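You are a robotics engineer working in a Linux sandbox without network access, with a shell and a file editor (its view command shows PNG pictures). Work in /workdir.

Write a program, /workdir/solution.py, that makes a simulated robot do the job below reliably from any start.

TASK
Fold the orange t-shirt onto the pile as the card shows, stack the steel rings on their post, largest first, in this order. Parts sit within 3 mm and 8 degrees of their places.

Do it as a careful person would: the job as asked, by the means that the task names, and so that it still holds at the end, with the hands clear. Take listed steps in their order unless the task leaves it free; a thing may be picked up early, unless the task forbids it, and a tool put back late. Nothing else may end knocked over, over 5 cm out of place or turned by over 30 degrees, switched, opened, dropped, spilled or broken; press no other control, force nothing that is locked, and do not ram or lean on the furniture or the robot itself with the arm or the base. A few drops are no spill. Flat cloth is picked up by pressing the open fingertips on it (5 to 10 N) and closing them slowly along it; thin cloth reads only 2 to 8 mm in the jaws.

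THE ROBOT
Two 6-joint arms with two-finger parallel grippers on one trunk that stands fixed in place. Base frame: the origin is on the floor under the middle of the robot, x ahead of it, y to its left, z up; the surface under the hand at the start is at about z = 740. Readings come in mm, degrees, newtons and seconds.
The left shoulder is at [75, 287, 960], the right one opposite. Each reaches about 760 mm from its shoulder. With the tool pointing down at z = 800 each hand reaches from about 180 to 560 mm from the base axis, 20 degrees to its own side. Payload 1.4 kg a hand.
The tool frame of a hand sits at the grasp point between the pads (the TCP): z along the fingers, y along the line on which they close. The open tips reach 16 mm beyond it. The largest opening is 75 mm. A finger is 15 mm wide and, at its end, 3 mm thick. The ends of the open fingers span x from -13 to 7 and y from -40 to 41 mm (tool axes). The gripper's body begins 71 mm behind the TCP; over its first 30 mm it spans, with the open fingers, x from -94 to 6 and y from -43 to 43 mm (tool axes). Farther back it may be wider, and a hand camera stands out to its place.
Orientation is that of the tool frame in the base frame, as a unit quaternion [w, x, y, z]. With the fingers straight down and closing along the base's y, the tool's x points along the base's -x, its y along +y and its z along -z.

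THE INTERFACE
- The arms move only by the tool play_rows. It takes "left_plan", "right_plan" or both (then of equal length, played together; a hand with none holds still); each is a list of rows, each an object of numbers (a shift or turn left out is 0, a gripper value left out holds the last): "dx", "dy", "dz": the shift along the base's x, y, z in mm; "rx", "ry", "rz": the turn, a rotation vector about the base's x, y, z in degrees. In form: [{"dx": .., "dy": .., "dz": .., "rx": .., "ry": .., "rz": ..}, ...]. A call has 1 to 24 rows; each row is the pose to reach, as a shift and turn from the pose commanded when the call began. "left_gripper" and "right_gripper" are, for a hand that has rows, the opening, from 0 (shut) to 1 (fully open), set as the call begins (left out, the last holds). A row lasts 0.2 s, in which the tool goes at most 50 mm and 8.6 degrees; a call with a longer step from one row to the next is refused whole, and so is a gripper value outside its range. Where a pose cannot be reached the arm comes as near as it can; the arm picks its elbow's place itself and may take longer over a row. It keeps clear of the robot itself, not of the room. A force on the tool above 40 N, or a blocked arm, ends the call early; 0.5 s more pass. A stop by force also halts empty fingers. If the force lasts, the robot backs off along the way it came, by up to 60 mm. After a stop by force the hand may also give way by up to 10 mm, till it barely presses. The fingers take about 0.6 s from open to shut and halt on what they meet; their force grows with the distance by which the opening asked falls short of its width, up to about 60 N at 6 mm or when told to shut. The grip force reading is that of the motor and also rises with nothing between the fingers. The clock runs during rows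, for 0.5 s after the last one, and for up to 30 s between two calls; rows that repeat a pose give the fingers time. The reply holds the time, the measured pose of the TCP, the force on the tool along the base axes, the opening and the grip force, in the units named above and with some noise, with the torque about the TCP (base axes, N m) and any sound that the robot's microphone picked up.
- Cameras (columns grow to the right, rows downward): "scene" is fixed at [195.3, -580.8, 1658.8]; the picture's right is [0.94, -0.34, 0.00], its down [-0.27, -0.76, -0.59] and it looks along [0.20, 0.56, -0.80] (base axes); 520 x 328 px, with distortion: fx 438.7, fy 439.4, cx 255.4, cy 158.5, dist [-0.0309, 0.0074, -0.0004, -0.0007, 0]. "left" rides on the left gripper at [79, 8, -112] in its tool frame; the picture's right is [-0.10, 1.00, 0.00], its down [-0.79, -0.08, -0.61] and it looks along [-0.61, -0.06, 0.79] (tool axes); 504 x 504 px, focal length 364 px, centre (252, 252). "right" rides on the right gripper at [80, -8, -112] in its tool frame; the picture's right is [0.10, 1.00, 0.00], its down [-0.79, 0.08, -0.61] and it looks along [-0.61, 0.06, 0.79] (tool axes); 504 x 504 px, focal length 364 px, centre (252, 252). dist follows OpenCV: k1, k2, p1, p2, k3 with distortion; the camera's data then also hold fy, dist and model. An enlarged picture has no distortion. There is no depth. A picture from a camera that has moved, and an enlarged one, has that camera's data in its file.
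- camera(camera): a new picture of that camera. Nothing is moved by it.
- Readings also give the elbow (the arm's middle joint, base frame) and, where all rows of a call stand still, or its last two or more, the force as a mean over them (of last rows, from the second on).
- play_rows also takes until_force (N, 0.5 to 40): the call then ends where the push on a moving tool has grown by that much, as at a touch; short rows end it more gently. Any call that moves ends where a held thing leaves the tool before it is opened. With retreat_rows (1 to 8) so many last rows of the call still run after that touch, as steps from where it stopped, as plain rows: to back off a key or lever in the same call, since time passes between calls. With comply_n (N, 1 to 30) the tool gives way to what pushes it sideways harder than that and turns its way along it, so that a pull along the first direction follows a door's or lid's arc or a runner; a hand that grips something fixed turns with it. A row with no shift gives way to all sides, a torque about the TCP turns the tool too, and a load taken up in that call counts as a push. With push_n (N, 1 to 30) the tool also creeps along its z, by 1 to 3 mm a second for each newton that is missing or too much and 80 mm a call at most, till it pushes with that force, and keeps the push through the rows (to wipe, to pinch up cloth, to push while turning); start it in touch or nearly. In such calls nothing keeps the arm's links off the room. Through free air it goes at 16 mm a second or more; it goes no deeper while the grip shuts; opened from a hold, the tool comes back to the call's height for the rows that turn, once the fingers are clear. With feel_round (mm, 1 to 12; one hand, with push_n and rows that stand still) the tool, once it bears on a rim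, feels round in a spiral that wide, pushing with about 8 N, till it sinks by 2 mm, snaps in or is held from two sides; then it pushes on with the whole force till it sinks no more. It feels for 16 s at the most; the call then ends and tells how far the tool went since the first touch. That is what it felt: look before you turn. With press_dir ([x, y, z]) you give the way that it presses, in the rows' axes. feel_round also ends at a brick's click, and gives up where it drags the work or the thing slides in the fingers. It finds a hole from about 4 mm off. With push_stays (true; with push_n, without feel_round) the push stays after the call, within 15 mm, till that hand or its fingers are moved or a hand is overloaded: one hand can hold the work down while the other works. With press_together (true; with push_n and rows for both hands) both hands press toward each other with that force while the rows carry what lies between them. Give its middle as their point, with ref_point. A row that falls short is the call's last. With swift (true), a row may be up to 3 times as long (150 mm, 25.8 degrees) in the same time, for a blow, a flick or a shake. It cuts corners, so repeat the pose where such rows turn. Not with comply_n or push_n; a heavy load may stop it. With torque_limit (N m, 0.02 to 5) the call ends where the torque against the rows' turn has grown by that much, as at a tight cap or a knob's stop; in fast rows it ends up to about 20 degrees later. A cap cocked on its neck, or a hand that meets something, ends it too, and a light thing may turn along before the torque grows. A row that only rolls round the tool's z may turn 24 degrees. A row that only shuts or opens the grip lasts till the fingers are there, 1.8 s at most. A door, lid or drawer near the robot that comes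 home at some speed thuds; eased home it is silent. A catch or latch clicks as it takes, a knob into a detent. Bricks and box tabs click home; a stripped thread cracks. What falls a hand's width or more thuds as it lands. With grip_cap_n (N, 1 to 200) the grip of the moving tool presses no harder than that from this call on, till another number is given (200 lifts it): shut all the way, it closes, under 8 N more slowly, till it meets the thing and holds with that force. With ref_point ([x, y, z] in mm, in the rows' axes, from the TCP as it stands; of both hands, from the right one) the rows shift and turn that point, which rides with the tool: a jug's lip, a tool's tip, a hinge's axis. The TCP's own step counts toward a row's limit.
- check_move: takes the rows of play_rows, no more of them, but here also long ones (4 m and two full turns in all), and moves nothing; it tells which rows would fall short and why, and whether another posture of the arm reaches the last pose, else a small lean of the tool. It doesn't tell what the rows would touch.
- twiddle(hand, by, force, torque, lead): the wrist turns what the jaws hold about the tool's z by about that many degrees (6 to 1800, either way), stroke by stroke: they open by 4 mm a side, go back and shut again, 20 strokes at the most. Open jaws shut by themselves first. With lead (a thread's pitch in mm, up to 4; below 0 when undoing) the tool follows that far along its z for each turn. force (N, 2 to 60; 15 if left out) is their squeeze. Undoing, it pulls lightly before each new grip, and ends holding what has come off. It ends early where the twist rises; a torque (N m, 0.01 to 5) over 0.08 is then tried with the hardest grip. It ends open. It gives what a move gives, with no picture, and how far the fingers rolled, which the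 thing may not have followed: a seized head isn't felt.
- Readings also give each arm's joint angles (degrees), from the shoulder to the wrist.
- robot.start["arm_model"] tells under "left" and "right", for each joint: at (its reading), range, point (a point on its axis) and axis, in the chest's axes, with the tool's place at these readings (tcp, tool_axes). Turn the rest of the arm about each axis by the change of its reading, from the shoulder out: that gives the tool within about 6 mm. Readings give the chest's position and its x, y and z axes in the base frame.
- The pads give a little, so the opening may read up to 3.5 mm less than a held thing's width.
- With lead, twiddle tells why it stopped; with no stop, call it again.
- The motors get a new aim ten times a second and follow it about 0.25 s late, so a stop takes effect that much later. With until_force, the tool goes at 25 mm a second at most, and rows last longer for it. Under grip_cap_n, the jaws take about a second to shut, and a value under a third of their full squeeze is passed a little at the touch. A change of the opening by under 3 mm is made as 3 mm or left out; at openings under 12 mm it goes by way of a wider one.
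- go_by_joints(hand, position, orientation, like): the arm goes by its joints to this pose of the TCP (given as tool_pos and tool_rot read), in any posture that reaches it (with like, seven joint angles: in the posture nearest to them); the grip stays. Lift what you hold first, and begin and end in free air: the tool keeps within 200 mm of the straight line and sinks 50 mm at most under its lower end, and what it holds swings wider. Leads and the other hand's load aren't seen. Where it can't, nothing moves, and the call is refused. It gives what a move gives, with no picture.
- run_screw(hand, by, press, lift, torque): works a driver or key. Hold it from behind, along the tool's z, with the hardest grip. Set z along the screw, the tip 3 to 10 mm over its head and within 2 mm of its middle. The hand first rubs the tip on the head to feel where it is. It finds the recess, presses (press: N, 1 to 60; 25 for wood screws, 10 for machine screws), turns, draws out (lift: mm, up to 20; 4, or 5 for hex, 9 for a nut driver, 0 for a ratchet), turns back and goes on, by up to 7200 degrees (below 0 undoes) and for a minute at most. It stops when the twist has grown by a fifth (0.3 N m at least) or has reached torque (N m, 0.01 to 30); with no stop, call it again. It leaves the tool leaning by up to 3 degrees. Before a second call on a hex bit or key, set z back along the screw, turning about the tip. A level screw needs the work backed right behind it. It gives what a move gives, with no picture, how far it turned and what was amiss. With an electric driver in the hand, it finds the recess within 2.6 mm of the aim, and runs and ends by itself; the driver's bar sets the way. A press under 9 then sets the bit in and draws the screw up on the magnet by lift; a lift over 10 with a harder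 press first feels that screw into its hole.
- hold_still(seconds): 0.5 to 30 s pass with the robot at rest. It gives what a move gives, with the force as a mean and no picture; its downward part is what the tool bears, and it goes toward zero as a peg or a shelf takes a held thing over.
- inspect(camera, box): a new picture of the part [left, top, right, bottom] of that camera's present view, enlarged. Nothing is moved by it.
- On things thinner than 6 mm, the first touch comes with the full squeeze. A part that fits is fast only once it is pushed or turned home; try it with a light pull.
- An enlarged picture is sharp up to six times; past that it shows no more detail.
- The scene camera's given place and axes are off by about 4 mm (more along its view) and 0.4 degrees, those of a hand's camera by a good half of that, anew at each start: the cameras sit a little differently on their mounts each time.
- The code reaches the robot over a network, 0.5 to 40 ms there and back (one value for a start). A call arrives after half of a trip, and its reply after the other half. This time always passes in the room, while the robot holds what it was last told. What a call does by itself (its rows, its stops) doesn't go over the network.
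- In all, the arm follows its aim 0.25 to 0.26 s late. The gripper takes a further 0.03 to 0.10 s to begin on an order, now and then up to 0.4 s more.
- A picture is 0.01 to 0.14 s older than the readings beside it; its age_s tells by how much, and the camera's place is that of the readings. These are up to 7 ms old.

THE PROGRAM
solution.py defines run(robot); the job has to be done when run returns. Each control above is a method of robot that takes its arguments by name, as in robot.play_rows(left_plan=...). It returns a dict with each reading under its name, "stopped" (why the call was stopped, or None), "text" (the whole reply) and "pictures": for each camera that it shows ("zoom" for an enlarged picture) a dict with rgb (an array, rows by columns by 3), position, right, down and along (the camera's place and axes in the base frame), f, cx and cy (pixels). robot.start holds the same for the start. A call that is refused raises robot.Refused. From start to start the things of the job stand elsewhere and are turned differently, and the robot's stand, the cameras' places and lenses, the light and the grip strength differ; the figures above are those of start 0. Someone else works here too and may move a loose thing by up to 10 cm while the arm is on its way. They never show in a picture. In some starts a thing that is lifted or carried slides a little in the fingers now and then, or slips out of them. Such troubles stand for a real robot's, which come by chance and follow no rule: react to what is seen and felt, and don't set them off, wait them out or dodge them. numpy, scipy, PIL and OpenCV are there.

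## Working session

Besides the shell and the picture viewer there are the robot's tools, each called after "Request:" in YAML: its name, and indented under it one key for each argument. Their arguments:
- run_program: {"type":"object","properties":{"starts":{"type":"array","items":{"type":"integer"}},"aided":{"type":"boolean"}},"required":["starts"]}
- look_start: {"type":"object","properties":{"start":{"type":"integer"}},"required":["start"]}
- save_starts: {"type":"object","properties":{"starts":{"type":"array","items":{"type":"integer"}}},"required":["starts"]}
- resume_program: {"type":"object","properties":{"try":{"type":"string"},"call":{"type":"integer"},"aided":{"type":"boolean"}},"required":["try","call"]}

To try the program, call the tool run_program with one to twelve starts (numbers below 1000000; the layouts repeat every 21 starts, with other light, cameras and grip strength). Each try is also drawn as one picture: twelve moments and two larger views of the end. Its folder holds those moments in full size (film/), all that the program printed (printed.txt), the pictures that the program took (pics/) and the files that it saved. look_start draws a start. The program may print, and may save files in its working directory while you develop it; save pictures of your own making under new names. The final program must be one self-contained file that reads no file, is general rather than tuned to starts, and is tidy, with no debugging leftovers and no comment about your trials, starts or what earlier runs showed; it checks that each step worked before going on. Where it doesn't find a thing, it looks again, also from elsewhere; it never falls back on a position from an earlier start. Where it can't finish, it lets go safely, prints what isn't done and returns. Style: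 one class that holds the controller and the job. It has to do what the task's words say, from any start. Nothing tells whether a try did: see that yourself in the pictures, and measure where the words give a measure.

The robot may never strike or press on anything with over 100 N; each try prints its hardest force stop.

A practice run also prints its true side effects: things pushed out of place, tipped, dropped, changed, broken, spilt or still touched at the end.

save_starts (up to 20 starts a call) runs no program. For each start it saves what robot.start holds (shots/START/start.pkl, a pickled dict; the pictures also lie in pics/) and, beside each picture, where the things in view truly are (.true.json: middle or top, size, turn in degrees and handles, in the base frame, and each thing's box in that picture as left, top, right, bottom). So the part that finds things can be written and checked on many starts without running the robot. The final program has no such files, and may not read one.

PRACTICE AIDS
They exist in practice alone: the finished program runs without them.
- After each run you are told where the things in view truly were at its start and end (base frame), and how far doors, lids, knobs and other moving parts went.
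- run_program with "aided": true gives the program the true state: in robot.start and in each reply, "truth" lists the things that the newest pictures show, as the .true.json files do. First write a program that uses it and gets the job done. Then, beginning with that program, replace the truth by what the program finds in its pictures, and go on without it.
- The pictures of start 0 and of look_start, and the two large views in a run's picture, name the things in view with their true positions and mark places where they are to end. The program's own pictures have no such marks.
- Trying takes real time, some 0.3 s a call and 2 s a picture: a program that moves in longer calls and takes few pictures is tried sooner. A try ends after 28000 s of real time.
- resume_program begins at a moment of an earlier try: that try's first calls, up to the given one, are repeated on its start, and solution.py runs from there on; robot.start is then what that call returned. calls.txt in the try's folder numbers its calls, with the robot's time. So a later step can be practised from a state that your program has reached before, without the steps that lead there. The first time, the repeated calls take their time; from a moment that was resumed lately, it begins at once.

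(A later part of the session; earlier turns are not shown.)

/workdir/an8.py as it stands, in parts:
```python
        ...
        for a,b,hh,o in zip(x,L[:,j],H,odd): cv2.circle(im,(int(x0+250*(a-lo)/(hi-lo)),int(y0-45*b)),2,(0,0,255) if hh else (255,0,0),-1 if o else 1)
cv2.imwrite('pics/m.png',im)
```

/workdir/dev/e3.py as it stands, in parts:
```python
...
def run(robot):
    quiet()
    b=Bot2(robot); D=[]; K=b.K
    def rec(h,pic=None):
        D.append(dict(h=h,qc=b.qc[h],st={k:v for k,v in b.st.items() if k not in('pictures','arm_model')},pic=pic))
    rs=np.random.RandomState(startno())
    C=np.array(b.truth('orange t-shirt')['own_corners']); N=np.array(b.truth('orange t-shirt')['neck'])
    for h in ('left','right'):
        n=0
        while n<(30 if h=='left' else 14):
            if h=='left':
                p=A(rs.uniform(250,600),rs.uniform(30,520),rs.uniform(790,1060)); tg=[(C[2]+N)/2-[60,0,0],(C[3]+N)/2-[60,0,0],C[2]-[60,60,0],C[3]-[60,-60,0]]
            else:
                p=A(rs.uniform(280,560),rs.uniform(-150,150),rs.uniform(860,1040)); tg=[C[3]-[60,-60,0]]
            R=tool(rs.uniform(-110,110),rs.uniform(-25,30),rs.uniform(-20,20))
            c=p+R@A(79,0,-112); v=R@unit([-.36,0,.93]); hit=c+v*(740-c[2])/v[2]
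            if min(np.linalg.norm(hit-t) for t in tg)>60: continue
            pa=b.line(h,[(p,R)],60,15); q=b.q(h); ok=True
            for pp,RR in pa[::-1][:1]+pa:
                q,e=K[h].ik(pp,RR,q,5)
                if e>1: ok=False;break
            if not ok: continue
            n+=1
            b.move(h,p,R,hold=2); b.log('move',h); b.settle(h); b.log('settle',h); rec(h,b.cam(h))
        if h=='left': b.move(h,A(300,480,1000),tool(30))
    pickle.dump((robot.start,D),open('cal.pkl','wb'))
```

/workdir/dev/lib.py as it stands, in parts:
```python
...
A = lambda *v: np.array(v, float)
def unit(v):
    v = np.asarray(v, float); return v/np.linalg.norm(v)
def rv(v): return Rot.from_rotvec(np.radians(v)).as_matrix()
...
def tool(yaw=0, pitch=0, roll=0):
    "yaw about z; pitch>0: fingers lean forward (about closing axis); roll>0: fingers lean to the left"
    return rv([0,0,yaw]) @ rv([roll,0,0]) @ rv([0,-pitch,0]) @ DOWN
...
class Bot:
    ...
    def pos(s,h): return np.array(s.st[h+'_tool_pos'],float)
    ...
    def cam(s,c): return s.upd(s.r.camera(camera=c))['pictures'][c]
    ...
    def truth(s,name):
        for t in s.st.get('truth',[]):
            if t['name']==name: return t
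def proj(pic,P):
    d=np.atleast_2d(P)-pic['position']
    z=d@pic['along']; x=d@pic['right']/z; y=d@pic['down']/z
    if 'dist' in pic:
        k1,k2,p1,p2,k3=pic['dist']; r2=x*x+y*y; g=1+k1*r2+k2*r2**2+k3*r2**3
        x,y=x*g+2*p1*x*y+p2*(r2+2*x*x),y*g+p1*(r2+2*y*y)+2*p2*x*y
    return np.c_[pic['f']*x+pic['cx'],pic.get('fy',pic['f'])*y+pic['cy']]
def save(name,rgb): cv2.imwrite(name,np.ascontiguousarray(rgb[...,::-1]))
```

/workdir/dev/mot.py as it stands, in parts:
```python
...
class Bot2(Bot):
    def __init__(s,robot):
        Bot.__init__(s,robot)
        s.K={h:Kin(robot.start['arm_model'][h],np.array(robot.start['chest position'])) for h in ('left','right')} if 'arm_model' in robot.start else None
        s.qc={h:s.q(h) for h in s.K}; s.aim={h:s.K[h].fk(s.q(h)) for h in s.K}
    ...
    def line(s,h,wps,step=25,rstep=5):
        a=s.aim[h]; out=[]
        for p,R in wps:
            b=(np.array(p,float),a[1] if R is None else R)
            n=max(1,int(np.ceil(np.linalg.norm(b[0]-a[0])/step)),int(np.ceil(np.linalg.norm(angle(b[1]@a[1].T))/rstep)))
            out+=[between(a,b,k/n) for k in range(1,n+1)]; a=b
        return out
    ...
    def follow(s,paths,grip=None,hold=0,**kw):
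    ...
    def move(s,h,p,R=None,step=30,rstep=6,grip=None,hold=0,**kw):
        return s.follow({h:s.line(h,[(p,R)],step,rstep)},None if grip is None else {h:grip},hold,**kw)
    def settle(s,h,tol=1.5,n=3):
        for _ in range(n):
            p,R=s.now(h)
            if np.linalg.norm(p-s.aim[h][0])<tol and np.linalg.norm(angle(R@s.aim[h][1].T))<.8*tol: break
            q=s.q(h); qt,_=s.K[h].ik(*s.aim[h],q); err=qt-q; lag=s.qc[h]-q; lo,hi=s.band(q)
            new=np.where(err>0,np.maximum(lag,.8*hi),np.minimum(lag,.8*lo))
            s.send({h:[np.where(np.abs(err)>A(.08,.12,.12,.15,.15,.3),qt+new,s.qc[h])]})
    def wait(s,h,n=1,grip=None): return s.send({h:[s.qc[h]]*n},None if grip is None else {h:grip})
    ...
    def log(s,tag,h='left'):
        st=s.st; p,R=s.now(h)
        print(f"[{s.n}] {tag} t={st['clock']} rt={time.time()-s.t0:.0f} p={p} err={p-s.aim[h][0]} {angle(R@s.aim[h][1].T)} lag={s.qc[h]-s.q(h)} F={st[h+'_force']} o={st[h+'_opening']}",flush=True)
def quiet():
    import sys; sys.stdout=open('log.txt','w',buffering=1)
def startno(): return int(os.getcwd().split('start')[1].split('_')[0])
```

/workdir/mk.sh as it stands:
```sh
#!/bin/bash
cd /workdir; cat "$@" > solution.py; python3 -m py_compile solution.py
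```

```bash
cd /workdir; cat > dev/vis.py <<'E'
from scipy.optimize import least_squares
import pickle
HALF=np.array([[0,0],[0,166.5],[265,166.5],[249,205],[343,257],[411,144],[438,68],[450,54],[440,36],[435,18],[434,0]],float)
OUT=np.vstack([HALF,(HALF*[1,-1])[-2:0:-1]])
def sd(P,Q):
    a=Q; b=np.roll(Q,-1,0); e=b-a
    d=P[:,None]-a; t=np.clip((d*e).sum(-1)/(e*e).sum(-1),0,1); r=d-t[...,None]*e
    D=np.linalg.norm(r,axis=-1); i=D.argmin(1); k=np.arange(len(P))
    return D[k,i]*np.sign(e[i,0]*r[k,i,1]-e[i,1]*r[k,i,0])
def edge(rgb):
    f=cv2.GaussianBlur(rgb.astype(np.float32),(0,0),.8); r,g,b=f.transpose(2,0,1)
    s=(r-b)/(r+10); m=(s>.42)&(r>70)&(g<.72*r)
    tab=(s<.3)&(f.min(2)>75)
    m=cv2.morphologyEx(m.astype(np.uint8),cv2.MORPH_OPEN,np.ones((3,3)))
    e=(m>0)&(cv2.erode(m,np.array([[0,1,0],[1,1,1],[0,1,0]],np.uint8))==0)&(cv2.dilate(cv2.erode(tab.astype(np.uint8),np.ones((3,3))),np.ones((11,11)))>0)
    e[:3]=e[-3:]=0;e[:,:3]=e[:,-3:]=0
    y,x=np.nonzero(e); return np.c_[x,y]+.5
def back(pic,uv,z):
    M=np.c_[pic['right'],pic['down'],pic['along']]; c=pic['position']
    d=np.c_[(uv[:,0]-pic['cx'])/pic['f'],(uv[:,1]-pic['cy'])/pic['f'],np.ones(len(uv))]@M.T
    return c+d*((z-c[2])/d[:,2])[:,None]
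def fixed(pic,tcp,x):
    R=rv(x[3:]); return dict(pic,position=tcp+x[:3]+R@(pic['position']-tcp),right=R@pic['right'],down=R@pic['down'],along=R@pic['along'])
def calib(pic,tcp,fr):
    o,u,v=fr; uv=edge(pic['rgb']); P=back(pic,uv,743.5)-o
    uv=uv[(np.abs(sd(np.c_[P@u,P@v],OUT))<70)&((P@v>-215)|(P@u>230))]; uv=uv[np.linspace(0,len(uv)-1,300).astype(int)]
    def f(x):
        P=back(fixed(pic,tcp,x),uv,743.5)-o
        return np.r_[sd(np.c_[P@u,P@v],OUT),x[:3]/3,x[3:]/3]
    r=least_squares(f,np.zeros(6),loss='soft_l1',f_scale=5); r=least_squares(f,r.x,loss='cauchy',f_scale=1.5)
    print('calib',r.x,np.median(np.abs(r.fun)).round(2)); return r.x
def frame(t):
    C=np.array(t['own_corners']); o=(C[0]+C[1])/2; u=unit((np.array(t['neck'])-o)*[1,1,0]); o[2]=0; return o,u,A(-u[1],u[0],0)
def rect(pic,fr,z=745,res=1,ur=(-30,480),vr=(-200,200)):
    o,u,v=fr
    U,V=np.meshgrid(np.arange(ur[1],ur[0],-res),np.arange(vr[1],vr[0],-res),indexing='ij')
    P=o+U[...,None]*u+V[...,None]*v; P[...,2]=z
    m=proj(pic,P.reshape(-1,3)).reshape(*U.shape,2).astype(np.float32)-.5
    return cv2.remap(pic['rgb'],m[...,0],m[...,1],cv2.INTER_CUBIC)
E
cat > dev/e4.py <<'E'
class X(Bot2):
    def W(s,u,v,z): o,U,V=s.fr; return o+u*U+v*V+A(0,0,z)
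    def overview(s,name,both=False):
        h='left'; R=rv([0,-10,0])@tool(90,-20); p=A(s.W(225,0,0)[0]-50,s.W(225,0,0)[1]+25,1045)
        s.move(h,p,R,step=45,rstep=8,grip=0,hold=1); s.settle(h,2,2); pic=s.cam(h)
        if s.ov is None: s.ov=calib(pic,s.pos(h),s.fr)
        im=rect(fixed(pic,s.pos(h),s.ov),s.fr)
        for v in (-90,90): im[::4,200-v]=(0,0,255)
        for u in (0,225,450): im[480-u,::4]=(0,0,255)
        save(name+'.png',im)
        t=s.truth('orange t-shirt'); o,U,V=s.fr
        print(name,[(int((c-o)@U),int((c-o)@V),int(c[2]-740)) for c in np.array(t['own_corners']+[t['neck']])],'top',t['top_z']-740,{k:v for k,v in t.items() if k not in('name','centre','corners','top_z','own_corners','neck')})
    def tcp(s,tip,R): return tip-R@A(-3,0,16)+A(0,0,10*abs(R[2,0]))
    def pinch(s,h,tip,R,w,keep=A(0,0,0),steps=3,depth=9):
        p=s.tcp(tip,R)
        s.follow({h:s.line(h,[(p+A(0,0,70),R)],45,8)},{h:w/75})
        s.follow({h:s.line(h,[(p+A(0,0,10),R)],20)},hold=1); s.log('hover',h)
        s.follow({h:s.line(h,[(p+A(0,0,-depth),R)],6)},hold=1); s.log('press',h)
        for k in range(1,steps+1):
            s.follow({h:[(p+A(0,0,-depth)+keep*w/2*k/steps,R)]},{h:w/75*(1-k/steps)})
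        s.log('shut',h)
    def side(s,sg,u,g,mode,w=30,steps=3,t0=0,t1=0,hk=.7,du=0,e=91,zend=752):
        h='left'; yaw0=np.degrees(np.arctan2(s.fr[1][1],s.fr[1][0])); U,V=s.fr[1:]
        base=tool(yaw0+(0 if mode=='v' else sg*90))
        lean=lambda t: rv(U*sg*t)@base      # t>0: fingers point outward
        if mode=='v': s.pinch(h,s.W(u,sg*(g+w/2),741),lean(t0),w,-sg*V,steps)
        else: s.pinch(h,s.W(u,sg*g,741),lean(t0),w,steps=steps)
        g1=2*e-g+5; r=(g-g1)/2; pa=[]; n=max(12,int(r/7))
        for k in range(1,n+1):
            a=np.pi*k/n; f=(1-np.cos(a))/2; R=lean(t0+(t1-t0)*k/n)
            pa.append((s.tcp(s.W(u+du*f,sg*(g+(g1-g)*f),742+(zend-742)*f+hk*r*np.sin(a)),R),R))
        s.follow({h:pa[:n//2]}); s.cam(h)
        s.follow({h:pa[n//2:]}); s.log('laid'); s.cam(h)
        s.wait(h,1,grip=22/75)
        p=s.aim[h][0]; s.follow({h:s.line(h,[(p-sg*V*20+A(0,0,8),None),(p-sg*V*40+A(0,0,60),None)],15)})
VAR=[
 (dict(u=280,g=195,mode='v'),dict(u=280,g=195,mode='v',t1=35)),
 (dict(u=235,g=148,mode='v'),dict(u=235,g=148,mode='v',t1=35)),
 (dict(u=275,g=200,mode='u',t0=-35,t1=40),dict(u=275,g=200,mode='u',t0=0,t1=40)),
 (dict(u=230,g=156,mode='u',t0=-35,t1=40),dict(u=230,g=156,mode='u',t0=0,t1=0)),
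 (dict(u=262,g=185,mode='v',t1=35,steps=1),dict(u=262,g=185,mode='v',t1=35,hk=.9,du=15)),
 (dict(u=300,g=205,mode='v',t1=35,hk=.9),dict(u=300,g=205,mode='v',t1=35,hk=.5)),
 (dict(u=268,g=190,mode='u',t0=-20,t1=45,w=22,steps=1,hk=.9),dict(u=268,g=190,mode='u',t0=-20,t1=45,w=22,steps=1,hk=.9,du=15)),
 (dict(u=275,g=150,mode='v',t1=35,hk=.95,w=40),dict(u=275,g=160,mode='u',t1=35,hk=.95,w=40)),
]
def run(robot):
    quiet(); b=X(robot); b.fr=frame(b.truth('orange t-shirt')); b.ov=None
    va=VAR[(startno()//21)%len(VAR)]; print(va)
    b.move('right',A(250,-480,1000),tool(0))
    b.overview('o0')
    b.side(-1,**va[0]); b.overview('o1')
    b.side(1,**va[1]); b.overview('o2')
E
./mk.sh dev/lib.py dev/mot.py dev/vis.py dev/e4.py
```

```text
(no output)
```

Request:
run_program:
  starts: [9,30,51,72,93,114,135,156]
  aided: true

```text
start 9: the program ran to its end; ended at 45 s after 34 calls; force stops 0; side effects: none; picture: runs/007_start9/film.png
truly, at the start (base frame, mm): orange t-shirt middle [412.0, 244.0, 742.0], its own corners (two of the hem, then the upper outer ends) [[181.0, 78.0, 742.0], [180.0, 411.0, 742.0], [527.0, 497.0, 743.0], [527.0, -8.0, 743.0]], the middle of its top edge [615.0, 244.0, 742.0], 100% lying open; large ballast ring middle [488.0, -303.0, 746.0], turned 11.0 degrees; medium ballast ring middle [598.0, -114.0, 746.0], turned 55.0 degrees; small ballast ring middle [600.0, -321.0, 746.0], turned -139.0 degrees; tiny ballast ring middle [522.0, -193.0, 746.0], turned 9.0 degrees; probe box middle [230.0, -410.0, 755.0], turned -87.0 degrees; gauge block box middle [320.0, -410.0, 754.0], turned -94.0 degrees; brown carton left bottom flap middle [250.0, -610.0, 748.0], turned to 0.0 degrees (shut 90.0, open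 0.0); brown carton left wall middle [335.0, -610.0, 748.0], turned to 2.0 degrees (shut 90.0, open 0.0); brown carton front bottom flap middle [246.0, -645.0, 742.0], turned to 0.0 degrees (shut 90.0, open 0.0); load cell box middle [410.0, -410.0, 760.0], turned -85.0 degrees; brown carton middle [335.0, -645.0, 742.0], turned -90.0 degrees; brown carton left top flap middle [420.0, -610.0, 748.0], turned to 0.0 degrees (shut 90.0, open 0.0); brown carton front top flap middle [424.0, -645.0, 742.0], turned to 0.0 degrees (shut 90.0, open 0.0); folded orange t-shirt middle [289.0, -177.0, 771.0], turned -85.0 degrees; folded orange t-shirt middle [301.0, -169.0, 750.0], turned -88.0 degrees
truly, at the end (base frame, mm): orange t-shirt middle [409.0, 248.0, 748.0], its own corners (two of the hem, then the upper outer ends) [[183.0, 175.0, 748.0], [179.0, 340.0, 751.0], [487.0, 275.0, 782.0], [496.0, 202.0, 753.0]], the middle of its top edge [612.0, 241.0, 742.0], 55% lying open; large ballast ring middle [488.0, -303.0, 746.0], turned 11.0 degrees; medium ballast ring middle [598.0, -114.0, 746.0], turned 55.0 degrees; small ballast ring middle [600.0, -321.0, 746.0], turned -139.0 degrees; probe box middle [230.0, -410.0, 755.0], turned -87.0 degrees; gauge block box middle [320.0, -410.0, 754.0], turned -94.0 degrees; brown carton left bottom flap middle [250.0, -610.0, 748.0], turned to 0.0 degrees (shut 90.0, open 0.0); load cell box middle [410.0, -410.0, 760.0], turned -85.0 degrees; brown carton left wall middle [335.0, -610.0, 748.0], turned to 2.0 degrees (shut 90.0, open 0.0); brown carton front bottom flap middle [246.0, -645.0, 742.0], turned to 0.0 degrees (shut 90.0, open 0.0); brown carton middle [335.0, -645.0, 742.0], turned -90.0 degrees; brown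 carton left top flap middle [420.0, -610.0, 748.0], turned to 0.0 degrees (shut 90.0, open 0.0); brown carton front top flap middle [424.0, -645.0, 742.0], turned to 0.0 degrees (shut 90.0, open 0.0); address label middle [560.0, -430.0, 815.0], turned -90.0 degrees; folded orange t-shirt middle [289.0, -177.0, 771.0], turned -85.0 degrees; folded orange t-shirt middle [301.0, -169.0, 750.0], turned -88.0 degrees
truly, parts that move: brown carton left bottom flap turns from 90 (shut) to 0 (open) degrees: 0 at the start, 0 to 0 on the way, 0 at the end; brown carton left wall turns from 90 (shut) to 0 (open) degrees: 2 at the start, 2 to 2 on the way, 2 at the end; brown carton front bottom flap turns from 90 (shut) to 0 (open) degrees: 0 at the start, 0 to 0 on the way, 0 at the end; brown carton left top flap turns from 90 (shut) to 0 (open) degrees: 0 at the start, 0 to 0 on the way, 0 at the end; brown carton front top flap turns from 90 (shut) to 0 (open) degrees: 0 at the start, 0 to 0 on the way, 0 at the end

start 30: the program ran to its end; ended at 46 s after 34 calls; force stops 0; side effects: none; picture: runs/007_start30/film.png
truly, at the start (base frame, mm): orange t-shirt middle [412.0, 244.0, 742.0], its own corners (two of the hem, then the upper outer ends) [[181.0, 77.0, 742.0], [181.0, 410.0, 742.0], [527.0, 496.0, 743.0], [527.0, -8.0, 743.0]], the middle of its top edge [615.0, 244.0, 742.0], 100% lying open; large ballast ring middle [488.0, -303.0, 746.0], turned 11.0 degrees; medium ballast ring middle [598.0, -114.0, 746.0], turned 55.0 degrees; small ballast ring middle [600.0, -321.0, 746.0], turned -139.0 degrees; tiny ballast ring middle [522.0, -193.0, 746.0], turned 9.0 degrees; folded orange t-shirt middle [289.0, -177.0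, 771.0], turned -85.0 degrees; folded orange t-shirt middle [301.0, -170.0, 750.0], turned -88.0 degrees; gauge block box middle [320.0, -410.0, 754.0], turned -94.0 degrees; load cell box middle [410.0, -410.0, 760.0], turned -85.0 degrees; probe box middle [230.0, -410.0, 755.0], turned -87.0 degrees; address label middle [560.0, -430.0, 815.0], turned -90.0 degrees; label feeder middle [586.0, -430.0, 777.0], turned -90.0 degrees; folding card middle [740.0, -171.0, 834.0], turned -94.0 degrees
truly, at the end (base frame, mm): orange t-shirt middle [412.0, 241.0, 742.0], its own corners (two of the hem, then the upper outer ends) [[184.0, 75.0, 742.0], [184.0, 408.0, 742.0], [523.0, 492.0, 742.0], [522.0, -10.0, 742.0]], the middle of its top edge [613.0, 241.0, 742.0], 100% lying open; large ballast ring middle [488.0, -303.0, 746.0], turned 11.0 degrees; small ballast ring middle [600.0, -321.0, 746.0], turned -139.0 degrees; tiny ballast ring middle [522.0, -193.0, 746.0], turned 9.0 degrees; probe box middle [230.0, -410.0, 755.0], turned -87.0 degrees; gauge block box middle [320.0, -410.0, 754.0], turned -94.0 degrees; brown carton left bottom flap middle [250.0, -610.0, 748.0], turned to 0.0 degrees (shut 90.0, open 0.0); load cell box middle [410.0, -410.0, 760.0], turned -85.0 degrees; brown carton left wall middle [335.0, -610.0, 748.0], turned to 2.0 degrees (shut 90.0, open 0.0); brown carton front bottom flap middle [246.0, -645.0, 742.0], turned to 0.0 degrees (shut 90.0, open 0.0); brown carton middle [335.0, -645.0, 742.0], turned -90.0 degrees; brown carton left top flap middle [420.0, -610.0, 748.0], turned to 0.0 degrees (shut 90.0, open 0.0); brown carton front top flap middle [424.0, -645.0, 742.0], turned to 0.0 degrees (shut 90.0, open 0.0);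 address label middle [560.0, -430.0, 815.0], turned -90.0 degrees; folded orange t-shirt middle [289.0, -177.0, 771.0], turned -85.0 degrees; folded orange t-shirt middle [301.0, -170.0, 750.0], turned -88.0 degrees
truly, parts that move: brown carton left wall turns from 90 (shut) to 0 (open) degrees: 2 at the start, 2 to 2 on the way, 2 at the end; brown carton back bottom flap turns from 90 (shut) to 0 (open) degrees: 0 at the start, 0 to 0 on the way, 0 at the end; brown carton left bottom flap turns from 90 (shut) to 0 (open) degrees: 0 at the start, 0 to 0 on the way, 0 at the end; brown carton front bottom flap turns from 90 (shut) to 0 (open) degrees: 0 at the start, 0 to 0 on the way, 0 at the end; brown carton left top flap turns from 90 (shut) to 0 (open) degrees: 0 at the start, 0 to 0 on the way, 0 at the end; brown carton front top flap turns from 90 (shut) to 0 (open) degrees: 0 at the start, 0 to 0 on the way, 0 at the end

start 51: the program ran to its end; ended at 60 s after 37 calls; force stops 0; side effects: none; picture: runs/007_start51/film.png
truly, at the start (base frame, mm): orange t-shirt middle [412.0, 244.0, 742.0], its own corners (two of the hem, then the upper outer ends) [[181.0, 77.0, 742.0], [181.0, 410.0, 742.0], [527.0, 496.0, 743.0], [527.0, -8.0, 743.0]], the middle of its top edge [615.0, 244.0, 742.0], 100% lying open; large ballast ring middle [488.0, -303.0, 746.0], turned 11.0 degrees; medium ballast ring middle [598.0, -114.0, 746.0], turned 55.0 degrees; small ballast ring middle [600.0, -321.0, 746.0], turned -139.0 degrees; tiny ballast ring middle [522.0, -193.0, 746.0], turned 9.0 degrees; folded orange t-shirt middle [289.0, -177.0, 771.0], turned -85.0 degrees; folded orange t-shirt middle [301.0, -170.0,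 750.0], turned -88.0 degrees; gauge block box middle [320.0, -410.0, 754.0], turned -94.0 degrees; load cell box middle [410.0, -410.0, 760.0], turned -85.0 degrees; probe box middle [230.0, -410.0, 755.0], turned -87.0 degrees; address label middle [560.0, -430.0, 815.0], turned -90.0 degrees; label feeder middle [586.0, -430.0, 777.0], turned -90.0 degrees; folding card middle [740.0, -171.0, 834.0], turned -94.0 degrees
truly, at the end (base frame, mm): orange t-shirt middle [407.0, 243.0, 749.0], its own corners (two of the hem, then the upper outer ends) [[196.0, 175.0, 747.0], [189.0, 310.0, 747.0], [426.0, 289.0, 765.0], [427.0, 208.0, 762.0]], the middle of its top edge [611.0, 254.0, 742.0], 46% lying open; large ballast ring middle [488.0, -303.0, 746.0], turned 11.0 degrees; small ballast ring middle [600.0, -321.0, 746.0], turned -139.0 degrees; probe box middle [230.0, -410.0, 755.0], turned -87.0 degrees; gauge block box middle [320.0, -410.0, 754.0], turned -94.0 degrees; brown carton left bottom flap middle [250.0, -610.0, 748.0], turned to 0.0 degrees (shut 90.0, open 0.0); load cell box middle [410.0, -410.0, 760.0], turned -85.0 degrees; brown carton left wall middle [335.0, -610.0, 748.0], turned to 2.0 degrees (shut 90.0, open 0.0); brown carton front bottom flap middle [246.0, -645.0, 742.0], turned to 0.0 degrees (shut 90.0, open 0.0); brown carton middle [335.0, -645.0, 742.0], turned -90.0 degrees; brown carton left top flap middle [420.0, -610.0, 748.0], turned to 0.0 degrees (shut 90.0, open 0.0); brown carton front top flap middle [424.0, -645.0, 742.0], turned to 0.0 degrees (shut 90.0, open 0.0); address label middle [560.0, -430.0, 815.0], turned -90.0 degrees; folded orange t-shirt middle [289.0, -177.0, 771.0], turned -85.0 degrees; folded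 orange t-shirt middle [301.0, -170.0, 750.0], turned -88.0 degrees; brown carton back bottom flap middle [246.0, -795.0, 751.0], turned to 0.0 degrees (shut 90.0, open 0.0)
truly, parts that move: brown carton left bottom flap turns from 90 (shut) to 0 (open) degrees: 0 at the start, 0 to 0 on the way, 0 at the end; brown carton left wall turns from 90 (shut) to 0 (open) degrees: 2 at the start, 2 to 2 on the way, 2 at the end; brown carton front bottom flap turns from 90 (shut) to 0 (open) degrees: 0 at the start, 0 to 0 on the way, 0 at the end; brown carton left top flap turns from 90 (shut) to 0 (open) degrees: 0 at the start, 0 to 0 on the way, 0 at the end; brown carton front top flap turns from 90 (shut) to 0 (open) degrees: 0 at the start, 0 to 0 on the way, 0 at the end; brown carton back bottom flap turns from 90 (shut) to 0 (open) degrees: 0 at the start, 0 to 0 on the way, 0 at the end

start 72: the program ran to its end; ended at 56 s after 38 calls; force stops 0; side effects: none; picture: runs/007_start72/film.png
truly, at the start (base frame, mm): orange t-shirt middle [412.0, 244.0, 742.0], its own corners (two of the hem, then the upper outer ends) [[181.0, 78.0, 742.0], [180.0, 411.0, 742.0], [527.0, 497.0, 743.0], [527.0, -8.0, 743.0]], the middle of its top edge [615.0, 244.0, 742.0], 100% lying open; large ballast ring middle [488.0, -303.0, 746.0], turned 11.0 degrees; medium ballast ring middle [598.0, -114.0, 746.0], turned 55.0 degrees; small ballast ring middle [600.0, -321.0, 746.0], turned -139.0 degrees; tiny ballast ring middle [522.0, -193.0, 746.0], turned 9.0 degrees; probe box middle [230.0, -410.0, 755.0], turned -87.0 degrees; gauge block box middle [320.0, -410.0, 754.0], turned -94.0 degrees; brown carton left bottom flap middle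 [250.0, -610.0, 748.0], turned to 0.0 degrees (shut 90.0, open 0.0); brown carton left wall middle [335.0, -610.0, 748.0], turned to 2.0 degrees (shut 90.0, open 0.0); brown carton front bottom flap middle [246.0, -645.0, 742.0], turned to 0.0 degrees (shut 90.0, open 0.0); load cell box middle [410.0, -410.0, 760.0], turned -85.0 degrees; brown carton middle [335.0, -645.0, 742.0], turned -90.0 degrees; folded orange t-shirt middle [289.0, -177.0, 771.0], turned -85.0 degrees; folded orange t-shirt middle [301.0, -169.0, 750.0], turned -88.0 degrees; brown carton left top flap middle [420.0, -610.0, 748.0], turned to 0.0 degrees (shut 90.0, open 0.0); brown carton front top flap middle [424.0, -645.0, 742.0], turned to 0.0 degrees (shut 90.0, open 0.0)
truly, at the end (base frame, mm): orange t-shirt middle [403.0, 243.0, 748.0], its own corners (two of the hem, then the upper outer ends) [[231.0, 96.0, 742.0], [250.0, 395.0, 742.0], [429.0, 408.0, 741.0], [413.0, 88.0, 741.0]], the middle of its top edge [600.0, 247.0, 742.0], 64% lying open; large ballast ring middle [488.0, -303.0, 746.0], turned 11.0 degrees; medium ballast ring middle [598.0, -114.0, 746.0], turned 55.0 degrees; small ballast ring middle [600.0, -321.0, 746.0], turned -139.0 degrees; tiny ballast ring middle [522.0, -193.0, 746.0], turned 9.0 degrees; probe box middle [230.0, -410.0, 755.0], turned -87.0 degrees; gauge block box middle [320.0, -410.0, 754.0], turned -94.0 degrees; brown carton left bottom flap middle [250.0, -610.0, 748.0], turned to 0.0 degrees (shut 90.0, open 0.0); load cell box middle [410.0, -410.0, 760.0], turned -85.0 degrees; brown carton left wall middle [335.0, -610.0, 748.0], turned to 2.0 degrees (shut 90.0, open 0.0); brown carton front bottom flap middle [246.0, -645.0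, 742.0], turned to 0.0 degrees (shut 90.0, open 0.0); brown carton middle [335.0, -645.0, 742.0], turned -90.0 degrees; brown carton left top flap middle [420.0, -610.0, 748.0], turned to 0.0 degrees (shut 90.0, open 0.0); brown carton front top flap middle [424.0, -645.0, 742.0], turned to 0.0 degrees (shut 90.0, open 0.0); address label middle [560.0, -430.0, 815.0], turned -90.0 degrees; folded orange t-shirt middle [289.0, -177.0, 771.0], turned -85.0 degrees
truly, parts that move: brown carton left bottom flap turns from 90 (shut) to 0 (open) degrees: 0 at the start, 0 to 0 on the way, 0 at the end; brown carton left wall turns from 90 (shut) to 0 (open) degrees: 2 at the start, 2 to 2 on the way, 2 at the end; brown carton front bottom flap turns from 90 (shut) to 0 (open) degrees: 0 at the start, 0 to 0 on the way, 0 at the end; brown carton left top flap turns from 90 (shut) to 0 (open) degrees: 0 at the start, 0 to 0 on the way, 0 at the end; brown carton front top flap turns from 90 (shut) to 0 (open) degrees: 0 at the start, 0 to 0 on the way, 0 at the end

start 93: the program ran to its end; ended at 48 s after 31 calls; force stops 0; side effects: none; picture: runs/007_start93/film.png
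truly, at the start (base frame, mm): orange t-shirt middle [412.0, 244.0, 742.0], its own corners (two of the hem, then the upper outer ends) [[181.0, 77.0, 742.0], [181.0, 410.0, 742.0], [527.0, 496.0, 743.0], [527.0, -8.0, 743.0]], the middle of its top edge [615.0, 244.0, 742.0], 100% lying open; large ballast ring middle [488.0, -303.0, 746.0], turned 11.0 degrees; medium ballast ring middle [598.0, -114.0, 746.0], turned 55.0 degrees; small ballast ring middle [600.0, -321.0, 746.0], turned -139.0 degrees; tiny ballast ring middle [522.0, -193.0, 746.0], turned 9.0 degrees; probe box middle [230.0, -410.0, 755.0], turned -87.0 degrees; gauge block box middle [320.0, -410.0, 754.0], turned -94.0 degrees; brown carton left bottom flap middle [250.0, -610.0, 748.0], turned to 0.0 degrees (shut 90.0, open 0.0); brown carton left wall middle [335.0, -610.0, 748.0], turned to 2.0 degrees (shut 90.0, open 0.0); brown carton front bottom flap middle [246.0, -645.0, 742.0], turned to 0.0 degrees (shut 90.0, open 0.0); load cell box middle [410.0, -410.0, 760.0], turned -85.0 degrees; brown carton middle [335.0, -645.0, 742.0], turned -90.0 degrees; folded orange t-shirt middle [289.0, -177.0, 771.0], turned -85.0 degrees; brown carton left top flap middle [420.0, -610.0, 748.0], turned to 0.0 degrees (shut 90.0, open 0.0); folded orange t-shirt middle [301.0, -170.0, 750.0], turned -88.0 degrees; brown carton front top flap middle [424.0, -645.0, 742.0], turned to 0.0 degrees (shut 90.0, open 0.0)
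truly, at the end (base frame, mm): orange t-shirt middle [412.0, 241.0, 748.0], its own corners (two of the hem, then the upper outer ends) [[185.0, 185.0, 747.0], [226.0, 397.0, 744.0], [472.0, 310.0, 769.0], [472.0, 162.0, 760.0]], the middle of its top edge [612.0, 233.0, 742.0], 55% lying open; large ballast ring middle [488.0, -303.0, 746.0], turned 11.0 degrees; medium ballast ring middle [598.0, -114.0, 746.0], turned 55.0 degrees; small ballast ring middle [600.0, -321.0, 746.0], turned -139.0 degrees; tiny ballast ring middle [522.0, -193.0, 746.0], turned 9.0 degrees; probe box middle [230.0, -410.0, 755.0], turned -87.0 degrees; gauge block box middle [320.0, -410.0, 754.0], turned -94.0 degrees; brown carton left bottom flap middle [250.0, -610.0, 748.0], turned to 0.0 degrees (shut 90.0, open 0.0); load cell box middle [410.0, -410.0, 760.0], turned -85.0 degrees; brown carton left wall middle [335.0, -610.0, 748.0], turned to 2.0 degrees (shut 90.0, open 0.0); brown carton front bottom flap middle [246.0, -645.0, 742.0], turned to 0.0 degrees (shut 90.0, open 0.0); brown carton middle [335.0, -645.0, 742.0], turned -90.0 degrees; brown carton left top flap middle [420.0, -610.0, 748.0], turned to 0.0 degrees (shut 90.0, open 0.0); brown carton front top flap middle [424.0, -645.0, 742.0], turned to 0.0 degrees (shut 90.0, open 0.0); address label middle [560.0, -430.0, 815.0], turned -90.0 degrees; folded orange t-shirt middle [289.0, -177.0, 771.0], turned -85.0 degrees
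truly, parts that move: brown carton left bottom flap turns from 90 (shut) to 0 (open) degrees: 0 at the start, 0 to 0 on the way, 0 at the end; brown carton left wall turns from 90 (shut) to 0 (open) degrees: 2 at the start, 2 to 2 on the way, 2 at the end; brown carton front bottom flap turns from 90 (shut) to 0 (open) degrees: 0 at the start, 0 to 0 on the way, 0 at the end; brown carton left top flap turns from 90 (shut) to 0 (open) degrees: 0 at the start, 0 to 0 on the way, 0 at the end; brown carton front top flap turns from 90 (shut) to 0 (open) degrees: 0 at the start, 0 to 0 on the way, 0 at the end

start 114: the program ran to its end; ended at 49 s after 35 calls; force stops 0; side effects: none; picture: runs/007_start114/film.png
truly, at the start (base frame, mm): orange t-shirt middle [412.0, 244.0, 742.0], its own corners (two of the hem, then the upper outer ends) [[181.0, 78.0, 742.0], [180.0, 411.0, 742.0], [527.0, 497.0, 743.0], [527.0, -8.0, 743.0]], the middle of its top edge [615.0, 244.0, 742.0], 100% lying open; large ballast ring middle [488.0, -303.0, 746.0], turned 11.0 degrees; medium ballast ring middle [598.0, -114.0, 746.0], turned 55.0 degrees; small ballast ring middle [600.0, -321.0, 746.0], turned -139.0 degrees; tiny ballast ring middle [522.0, -193.0, 746.0], turned 9.0 degrees; probe box middle [230.0, -410.0, 755.0], turned -87.0 degrees; gauge block box middle [320.0, -410.0, 754.0], turned -94.0 degrees; brown carton left bottom flap middle [250.0, -610.0, 748.0], turned to 0.0 degrees (shut 90.0, open 0.0); brown carton left wall middle [335.0, -610.0, 748.0], turned to 2.0 degrees (shut 90.0, open 0.0); brown carton front bottom flap middle [246.0, -645.0, 742.0], turned to 0.0 degrees (shut 90.0, open 0.0); load cell box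 middle [410.0, -410.0, 760.0], turned -85.0 degrees; brown carton middle [335.0, -645.0, 742.0], turned -90.0 degrees; brown carton left top flap middle [420.0, -610.0, 748.0], turned to 0.0 degrees (shut 90.0, open 0.0); folded orange t-shirt middle [289.0, -177.0, 771.0], turned -85.0 degrees; folded orange t-shirt middle [301.0, -169.0, 750.0], turned -88.0 degrees; brown carton front top flap middle [424.0, -645.0, 742.0], turned to 0.0 degrees (shut 90.0, open 0.0)
truly, at the end (base frame, mm): orange t-shirt middle [414.0, 246.0, 748.0], its own corners (two of the hem, then the upper outer ends) [[238.0, 82.0, 743.0], [182.0, 334.0, 746.0], [501.0, 229.0, 777.0], [525.0, 241.0, 754.0]], the middle of its top edge [613.0, 243.0, 742.0], 57% lying open; large ballast ring middle [488.0, -303.0, 746.0], turned 11.0 degrees; small ballast ring middle [600.0, -321.0, 746.0], turned -139.0 degrees; tiny ballast ring middle [522.0, -193.0, 746.0], turned 9.0 degrees; probe box middle [230.0, -410.0, 755.0], turned -87.0 degrees; gauge block box middle [320.0, -410.0, 754.0], turned -94.0 degrees; brown carton left bottom flap middle [250.0, -610.0, 748.0], turned to 0.0 degrees (shut 90.0, open 0.0); load cell box middle [410.0, -410.0, 760.0], turned -85.0 degrees; brown carton left wall middle [335.0, -610.0, 748.0], turned to 2.0 degrees (shut 90.0, open 0.0); brown carton front bottom flap middle [246.0, -645.0, 742.0], turned to 0.0 degrees (shut 90.0, open 0.0); brown carton middle [335.0, -645.0, 742.0], turned -90.0 degrees; brown carton left top flap middle [420.0, -610.0, 748.0], turned to 0.0 degrees (shut 90.0, open 0.0); brown carton front top flap middle [424.0, -645.0, 742.0], turned to 0.0 degrees (shut 90.0, open 0.0); address label middle [560.0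, -430.0, 815.0], turned -90.0 degrees; folded orange t-shirt middle [289.0, -177.0, 771.0], turned -85.0 degrees; folded orange t-shirt middle [301.0, -169.0, 750.0], turned -88.0 degrees
truly, parts that move: brown carton left bottom flap turns from 90 (shut) to 0 (open) degrees: 0 at the start, 0 to 0 on the way, 0 at the end; brown carton left wall turns from 90 (shut) to 0 (open) degrees: 2 at the start, 2 to 2 on the way, 2 at the end; brown carton front bottom flap turns from 90 (shut) to 0 (open) degrees: 0 at the start, 0 to 0 on the way, 0 at the end; brown carton left top flap turns from 90 (shut) to 0 (open) degrees: 0 at the start, 0 to 0 on the way, 0 at the end; brown carton front top flap turns from 90 (shut) to 0 (open) degrees: 0 at the start, 0 to 0 on the way, 0 at the end

start 135: the program ran to its end; ended at 50 s after 33 calls; force stops 0; side effects: none; picture: runs/007_start135/film.png
truly, at the start (base frame, mm): orange t-shirt middle [412.0, 244.0, 742.0], its own corners (two of the hem, then the upper outer ends) [[181.0, 77.0, 742.0], [181.0, 410.0, 742.0], [527.0, 496.0, 743.0], [527.0, -8.0, 743.0]], the middle of its top edge [615.0, 244.0, 742.0], 100% lying open; large ballast ring middle [488.0, -303.0, 746.0], turned 11.0 degrees; medium ballast ring middle [598.0, -114.0, 746.0], turned 55.0 degrees; small ballast ring middle [600.0, -321.0, 746.0], turned -139.0 degrees; tiny ballast ring middle [522.0, -193.0, 746.0], turned 9.0 degrees; probe box middle [230.0, -410.0, 755.0], turned -87.0 degrees; gauge block box middle [320.0, -410.0, 754.0], turned -94.0 degrees; brown carton left bottom flap middle [250.0, -610.0, 748.0], turned to 0.0 degrees (shut 90.0, open 0.0); brown carton left wall middle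 [335.0, -610.0, 748.0], turned to 2.0 degrees (shut 90.0, open 0.0); brown carton front bottom flap middle [246.0, -645.0, 742.0], turned to 0.0 degrees (shut 90.0, open 0.0); load cell box middle [410.0, -410.0, 760.0], turned -85.0 degrees; brown carton middle [335.0, -645.0, 742.0], turned -90.0 degrees; folded orange t-shirt middle [289.0, -177.0, 771.0], turned -85.0 degrees; folded orange t-shirt middle [301.0, -170.0, 750.0], turned -88.0 degrees; brown carton left top flap middle [420.0, -610.0, 748.0], turned to 0.0 degrees (shut 90.0, open 0.0); brown carton front top flap middle [424.0, -645.0, 742.0], turned to 0.0 degrees (shut 90.0, open 0.0)
truly, at the end (base frame, mm): orange t-shirt middle [407.0, 247.0, 750.0], its own corners (two of the hem, then the upper outer ends) [[184.0, 178.0, 747.0], [257.0, 404.0, 743.0], [425.0, 320.0, 772.0], [418.0, 189.0, 773.0]], the middle of its top edge [605.0, 244.0, 742.0], 52% lying open; large ballast ring middle [488.0, -303.0, 746.0], turned 11.0 degrees; medium ballast ring middle [598.0, -114.0, 746.0], turned 55.0 degrees; small ballast ring middle [600.0, -321.0, 746.0], turned -139.0 degrees; tiny ballast ring middle [522.0, -193.0, 746.0], turned 9.0 degrees; probe box middle [230.0, -410.0, 755.0], turned -87.0 degrees; gauge block box middle [320.0, -410.0, 754.0], turned -94.0 degrees; brown carton left bottom flap middle [250.0, -610.0, 748.0], turned to 0.0 degrees (shut 90.0, open 0.0); load cell box middle [410.0, -410.0, 760.0], turned -85.0 degrees; brown carton left wall middle [335.0, -610.0, 748.0], turned to 2.0 degrees (shut 90.0, open 0.0); brown carton front bottom flap middle [246.0, -645.0, 742.0], turned to 0.0 degrees (shut 90.0, open 0.0); brown carton middle [335.0, -645.0, 742.0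], turned -90.0 degrees; brown carton left top flap middle [420.0, -610.0, 748.0], turned to 0.0 degrees (shut 90.0, open 0.0); brown carton front top flap middle [424.0, -645.0, 742.0], turned to 0.0 degrees (shut 90.0, open 0.0); address label middle [560.0, -430.0, 815.0], turned -90.0 degrees; folded orange t-shirt middle [289.0, -177.0, 771.0], turned -85.0 degrees
truly, parts that move: brown carton left bottom flap turns from 90 (shut) to 0 (open) degrees: 0 at the start, 0 to 0 on the way, 0 at the end; brown carton left wall turns from 90 (shut) to 0 (open) degrees: 2 at the start, 2 to 2 on the way, 2 at the end; brown carton front bottom flap turns from 90 (shut) to 0 (open) degrees: 0 at the start, 0 to 0 on the way, 0 at the end; brown carton left top flap turns from 90 (shut) to 0 (open) degrees: 0 at the start, 0 to 0 on the way, 0 at the end; brown carton front top flap turns from 90 (shut) to 0 (open) degrees: 0 at the start, 0 to 0 on the way, 0 at the end

start 156: the program ran to its end; ended at 50 s after 35 calls; force stops 0; side effects: none; picture: runs/007_start156/film.png
truly, at the start (base frame, mm): orange t-shirt middle [412.0, 244.0, 742.0], its own corners (two of the hem, then the upper outer ends) [[181.0, 77.0, 742.0], [181.0, 410.0, 742.0], [527.0, 496.0, 743.0], [527.0, -8.0, 743.0]], the middle of its top edge [615.0, 244.0, 742.0], 100% lying open; large ballast ring middle [488.0, -303.0, 746.0], turned 11.0 degrees; medium ballast ring middle [598.0, -114.0, 746.0], turned 55.0 degrees; small ballast ring middle [600.0, -321.0, 746.0], turned -139.0 degrees; tiny ballast ring middle [522.0, -193.0, 746.0], turned 9.0 degrees; folded orange t-shirt middle [289.0, -177.0, 771.0], turned -85.0 degrees; folded orange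 t-shirt middle [301.0, -170.0, 750.0], turned -88.0 degrees; gauge block box middle [320.0, -410.0, 754.0], turned -94.0 degrees; load cell box middle [410.0, -410.0, 760.0], turned -85.0 degrees; probe box middle [230.0, -410.0, 755.0], turned -87.0 degrees; address label middle [560.0, -430.0, 815.0], turned -90.0 degrees; label feeder middle [586.0, -430.0, 777.0], turned -90.0 degrees; folding card middle [740.0, -171.0, 834.0], turned -94.0 degrees
truly, at the end (base frame, mm): orange t-shirt middle [419.0, 240.0, 750.0], its own corners (two of the hem, then the upper outer ends) [[230.0, 95.0, 742.0], [260.0, 407.0, 742.0], [412.0, 339.0, 748.0], [508.0, 136.0, 745.0]], the middle of its top edge [613.0, 239.0, 742.0], 57% lying open; large ballast ring middle [488.0, -303.0, 746.0], turned 11.0 degrees; medium ballast ring middle [598.0, -114.0, 746.0], turned 55.0 degrees; small ballast ring middle [600.0, -321.0, 746.0], turned -139.0 degrees; tiny ballast ring middle [522.0, -193.0, 746.0], turned 9.0 degrees; probe box middle [230.0, -410.0, 755.0], turned -87.0 degrees; gauge block box middle [320.0, -410.0, 754.0], turned -94.0 degrees; brown carton left bottom flap middle [250.0, -610.0, 748.0], turned to 0.0 degrees (shut 90.0, open 0.0); load cell box middle [410.0, -410.0, 760.0], turned -85.0 degrees; brown carton left wall middle [335.0, -610.0, 748.0], turned to 2.0 degrees (shut 90.0, open 0.0); brown carton front bottom flap middle [246.0, -645.0, 742.0], turned to 0.0 degrees (shut 90.0, open 0.0); brown carton middle [335.0, -645.0, 742.0], turned -90.0 degrees; brown carton left top flap middle [420.0, -610.0, 748.0], turned to 0.0 degrees (shut 90.0, open 0.0); brown carton front top flap middle [424.0, -645.0, 742.0], turned to 0.0 degrees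 (shut 90.0, open 0.0); address label middle [560.0, -430.0, 815.0], turned -90.0 degrees; folded orange t-shirt middle [289.0, -177.0, 771.0], turned -85.0 degrees
truly, parts that move: brown carton left bottom flap turns from 90 (shut) to 0 (open) degrees: 0 at the start, 0 to 0 on the way, 0 at the end; brown carton left wall turns from 90 (shut) to 0 (open) degrees: 2 at the start, 2 to 2 on the way, 2 at the end; brown carton front bottom flap turns from 90 (shut) to 0 (open) degrees: 0 at the start, 0 to 0 on the way, 0 at the end; brown carton left top flap turns from 90 (shut) to 0 (open) degrees: 0 at the start, 0 to 0 on the way, 0 at the end; brown carton back bottom flap turns from 90 (shut) to 0 (open) degrees: 0 at the start, 0 to 0 on the way, 0 at the end; brown carton front top flap turns from 90 (shut) to 0 (open) degrees: 0 at the start, 0 to 0 on the way, 0 at the end
```

```bash
cd /workdir; cat > grid.py <<'E'
import sys,glob,cv2,numpy as np,re
# grid.py runprefix names(,) cols scale
ds=sorted(glob.glob(f'runs/{sys.argv[1]}*'),key=lambda d:(d.split('_')[0],int(re.search(r'start(\d+)',d).group(1)))); ims=[]; sc=float(sys.argv[4]); cols=int(sys.argv[3])
for d in ds:
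    for n in sys.argv[2].split(','):
        for f in sorted(glob.glob(f'{d}/{n}.png')):
            im=cv2.resize(cv2.imread(f),None,fx=sc,fy=sc,interpolation=cv2.INTER_AREA)
            cv2.putText(im,d[5:].replace('start','')+' '+f.split('/')[-1][:-4],(3,14),0,.45,(0,255,0),1); ims.append(im)
H=max(i.shape[0] for i in ims); W=max(i.shape[1] for i in ims)
ims=[np.pad(i,((0,H-i.shape[0]),(0,W-i.shape[1]),(0,0))) for i in ims]
while len(ims)%cols: ims.append(ims[0]*0)
cv2.imwrite('pics/m.png',np.vstack([np.hstack(ims[i:i+cols]) for i in range(0,len(ims),cols)]))
E
python3 grid.py 007 o1,o2 6 .65; cat runs/007_start9/log.txt | cut -c1-190; grep -h -E "shut|calib|UNR|STOP" runs/007*/log.txt | sed -E 's/ p=.*F=/ F=/' | head -30
```

```text
({'u': 280, 'g': 195, 'mode': 'v'}, {'u': 280, 'g': 195, 'mode': 'v', 't1': 35})
calib [ 3.3 -0.7 10.7 -2.2  0.2  0.3] 0.32
o0 [(0, -166, 2), (0, 166, 2), (346, 252, 3), (346, -252, 3), (434, 0, 2)] top 8.0 {'lies_open': 1.0}
[6] hover t=10.0 rt=21 p=[456.1  35.6 762. ] err=[-1.2  1.4 -5. ] [ 0.3  0.4 -0.7] lag=[-0.3  1.1  1.2 -1.1  0.9 -0.5] F=[-0.5, -1.1, 0.9] o=30.0
[7] press t=11.6 rt=50 p=[455.5  35.2 757.4] err=[-1.8  1.   9.4] [0.1 0.5 0.3] lag=[-0.2  2.7  1.4 -2.8  0.3  1. ] F=[2.7, -1.8, 9.6] o=30.0
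[10] shut t=14.7 rt=119 p=[458.   42.4 759.4] err=[ 0.7 -6.7 11.4] [-1.2 -0.8 -0.6] lag=[-0.8 -0.1  0.7 -1.1  1.6 -1. ] F=[3.5, -3.8, 3.1] o=3.0
[13] laid t=18.6 rt=206 p=[452.6 251.7 764.7] err=[-4.9 -0.5 -3.3] [-0.1  0.8 -0.4] lag=[-0.4  1.5  0.3 -1.  -0.8 -0.9] F=[-0.2, -0.3, 1.1] o=3.0
o1 [(1, -69, 8), (6, 160, 2), (348, 240, 2), (313, -42, 16), (432, -13, 2)] top 27.0 {'lies_open': 0.77}
[21] hover t=30.0 rt=294 p=[456.  455.3 763. ] err=[-1.7  1.1 -4. ] [ 0.2  0.1 -0.6] lag=[-0.2  1.6  0.2 -0.2  0.8 -0.5] F=[1.0, -1.4, 0.6] o=30.0
[22] press t=31.6 rt=327 p=[455.5 450.9 755.9] err=[-2.2 -3.2  7.9] [-0.3  0.5  0.3] lag=[ 0.1  2.7  1.  -2.6 -0.7  0.7] F=[1.4, 1.9, 7.8] o=30.0
[25] shut t=34.2 rt=388 p=[456.5 442.7 756.6] err=[-1.2  3.6  8.6] [0.  0.8 0.8] lag=[ 0.7  1.8  2.8 -3.8 -1.3  0.9] F=[1.7, 2.0, 10.9] o=2.6
[28] laid t=38.2 rt=478 p=[455.4 226.9 764. ] err=[-2.1 -0.1 -1.1] [-0.   0.8  0.1] lag=[ 0.3  1.3 -0.8  0.5  1.3  1.2] F=[-4.1, 1.6, 2.1] o=2.6
o2 [(2, -69, 8), (-1, 95, 11), (306, 30, 42), (315, -42, 13), (431, -3, 2)] top 42.0 {'lies_open': 0.55}
calib [ 1.8  0.9  9.1 -2.1 -0.   0.2] 0.3
UNREACH left [477.2  24.2 827. ] 17.7 [30.9 71.7 26.9 80.3 90.  30.9]
UNREACH left [477.2  24.2 807. ] 8.9 [30.9 76.5 21.5 81.2 90.  30.9]
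UNREACH left [477.2  24.2 787. ] 3.6 [30.9 82.1 14.6 82.6 90.  30.9]
UNREACH left [477.2  24.2 767. ] 2.2 [30.9 84.7 13.8 81.  90.  30.9]
[11] shut t=16.5 rt=149 F=[4.2, -2.9, 1.0] o=3.5
[25] shut t=36.6 rt=467 F=[2.5, 3.3, 10.8] o=2.7
UNREACH left [477.4 187.  799.1] 2.8 [ 24.3  75.2  33.3  87.  121.5  28.8]
UNREACH left [477.4 182.  812.1] 28.4 [ 24.8  76.6  27.3  87.  121.4  29.3]
UNREACH left [477.4 177.  825.1] 64.2 [ 25.3  79.4  17.6  87.  121.3  29.7]
UNREACH left [468.  184.1 842. ] 31.5 [ 23.1  69.2  33.6  87.  117.1  34.1]
UNREACH left [458.7 191.2 858.9] 13.9 [ 20.8  61.5  43.4  87.  113.   37.9]
calib [ 4.8  1.1 10.9 -2.   0.4  0.5] 0.39
UNREACH left [392.5 183.6 961.1] 8.7 [10.  36.2 65.6 87.  77.  27. ]
UNREACH left [396.5 174.1 951.7] 19.0 [12.7 40.4 60.7 87.  78.6 22. ]
UNREACH left [400.6 164.7 942.4] 30.7 [15.3 44.6 55.4 87.  80.3 17. ]
UNREACH left [404.6 155.2 933.1] 44.4 [17.9 49.1 49.4 87.  82.1 12.1]
UNREACH left [408.7 145.8 923.8] 61.4 [20.5 53.9 42.3 87.  84.   7.1]
UNREACH left [412.7 136.3 914.4] 87.1 [22.9 59.8 32.4 87.  86.   2.1]
UNREACH left [416.8 126.8 905.1] 127.6 [25.4 67.2 17.6 87.  88.  -2.9]
UNREACH left [420.8 117.4 895.8] 121.1 [27.8 70.4 13.6 87.  90.1 -8. ]
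UNREACH left [424.9 107.9 886.4] 77.0 [ 30.   72.6  13.8  87.   92.2 -13.1]
UNREACH left [429.   98.5 877.1] 67.3 [ 32.3  75.4  11.1  87.   94.4 -18.4]
UNREACH left [433.   89.  867.8] 50.6 [ 34.4  76.9  11.1  87.   96.5 -23.7]
UNREACH left [437.1  79.5 858.5] 41.5 [ 36.4  78.2  11.1  87.   98.7 -29.2]
UNREACH left [441.1  70.1 849.1] 33.1 [ 38.3  79.6  10.7  87.  100.8 -34.9]
UNREACH left [445.2  60.6 839.8] 26.9 [ 40.1  81.6   9.4  87.  102.8 -40.6]
UNREACH left [449.2  51.2 830.5] 19.1 [ 41.7  82.2  10.6  87.  104.8 -46.6]
UNREACH left [449.2  51.2 810.5] 57.7 [ 41.7  78.1  22.5  87.  104.8 -46.8]
UNREACH left [449.2  51.2 790.5] 36.1 [ 41.7  84.1  15.3  87.  104.8 -46.7]
```

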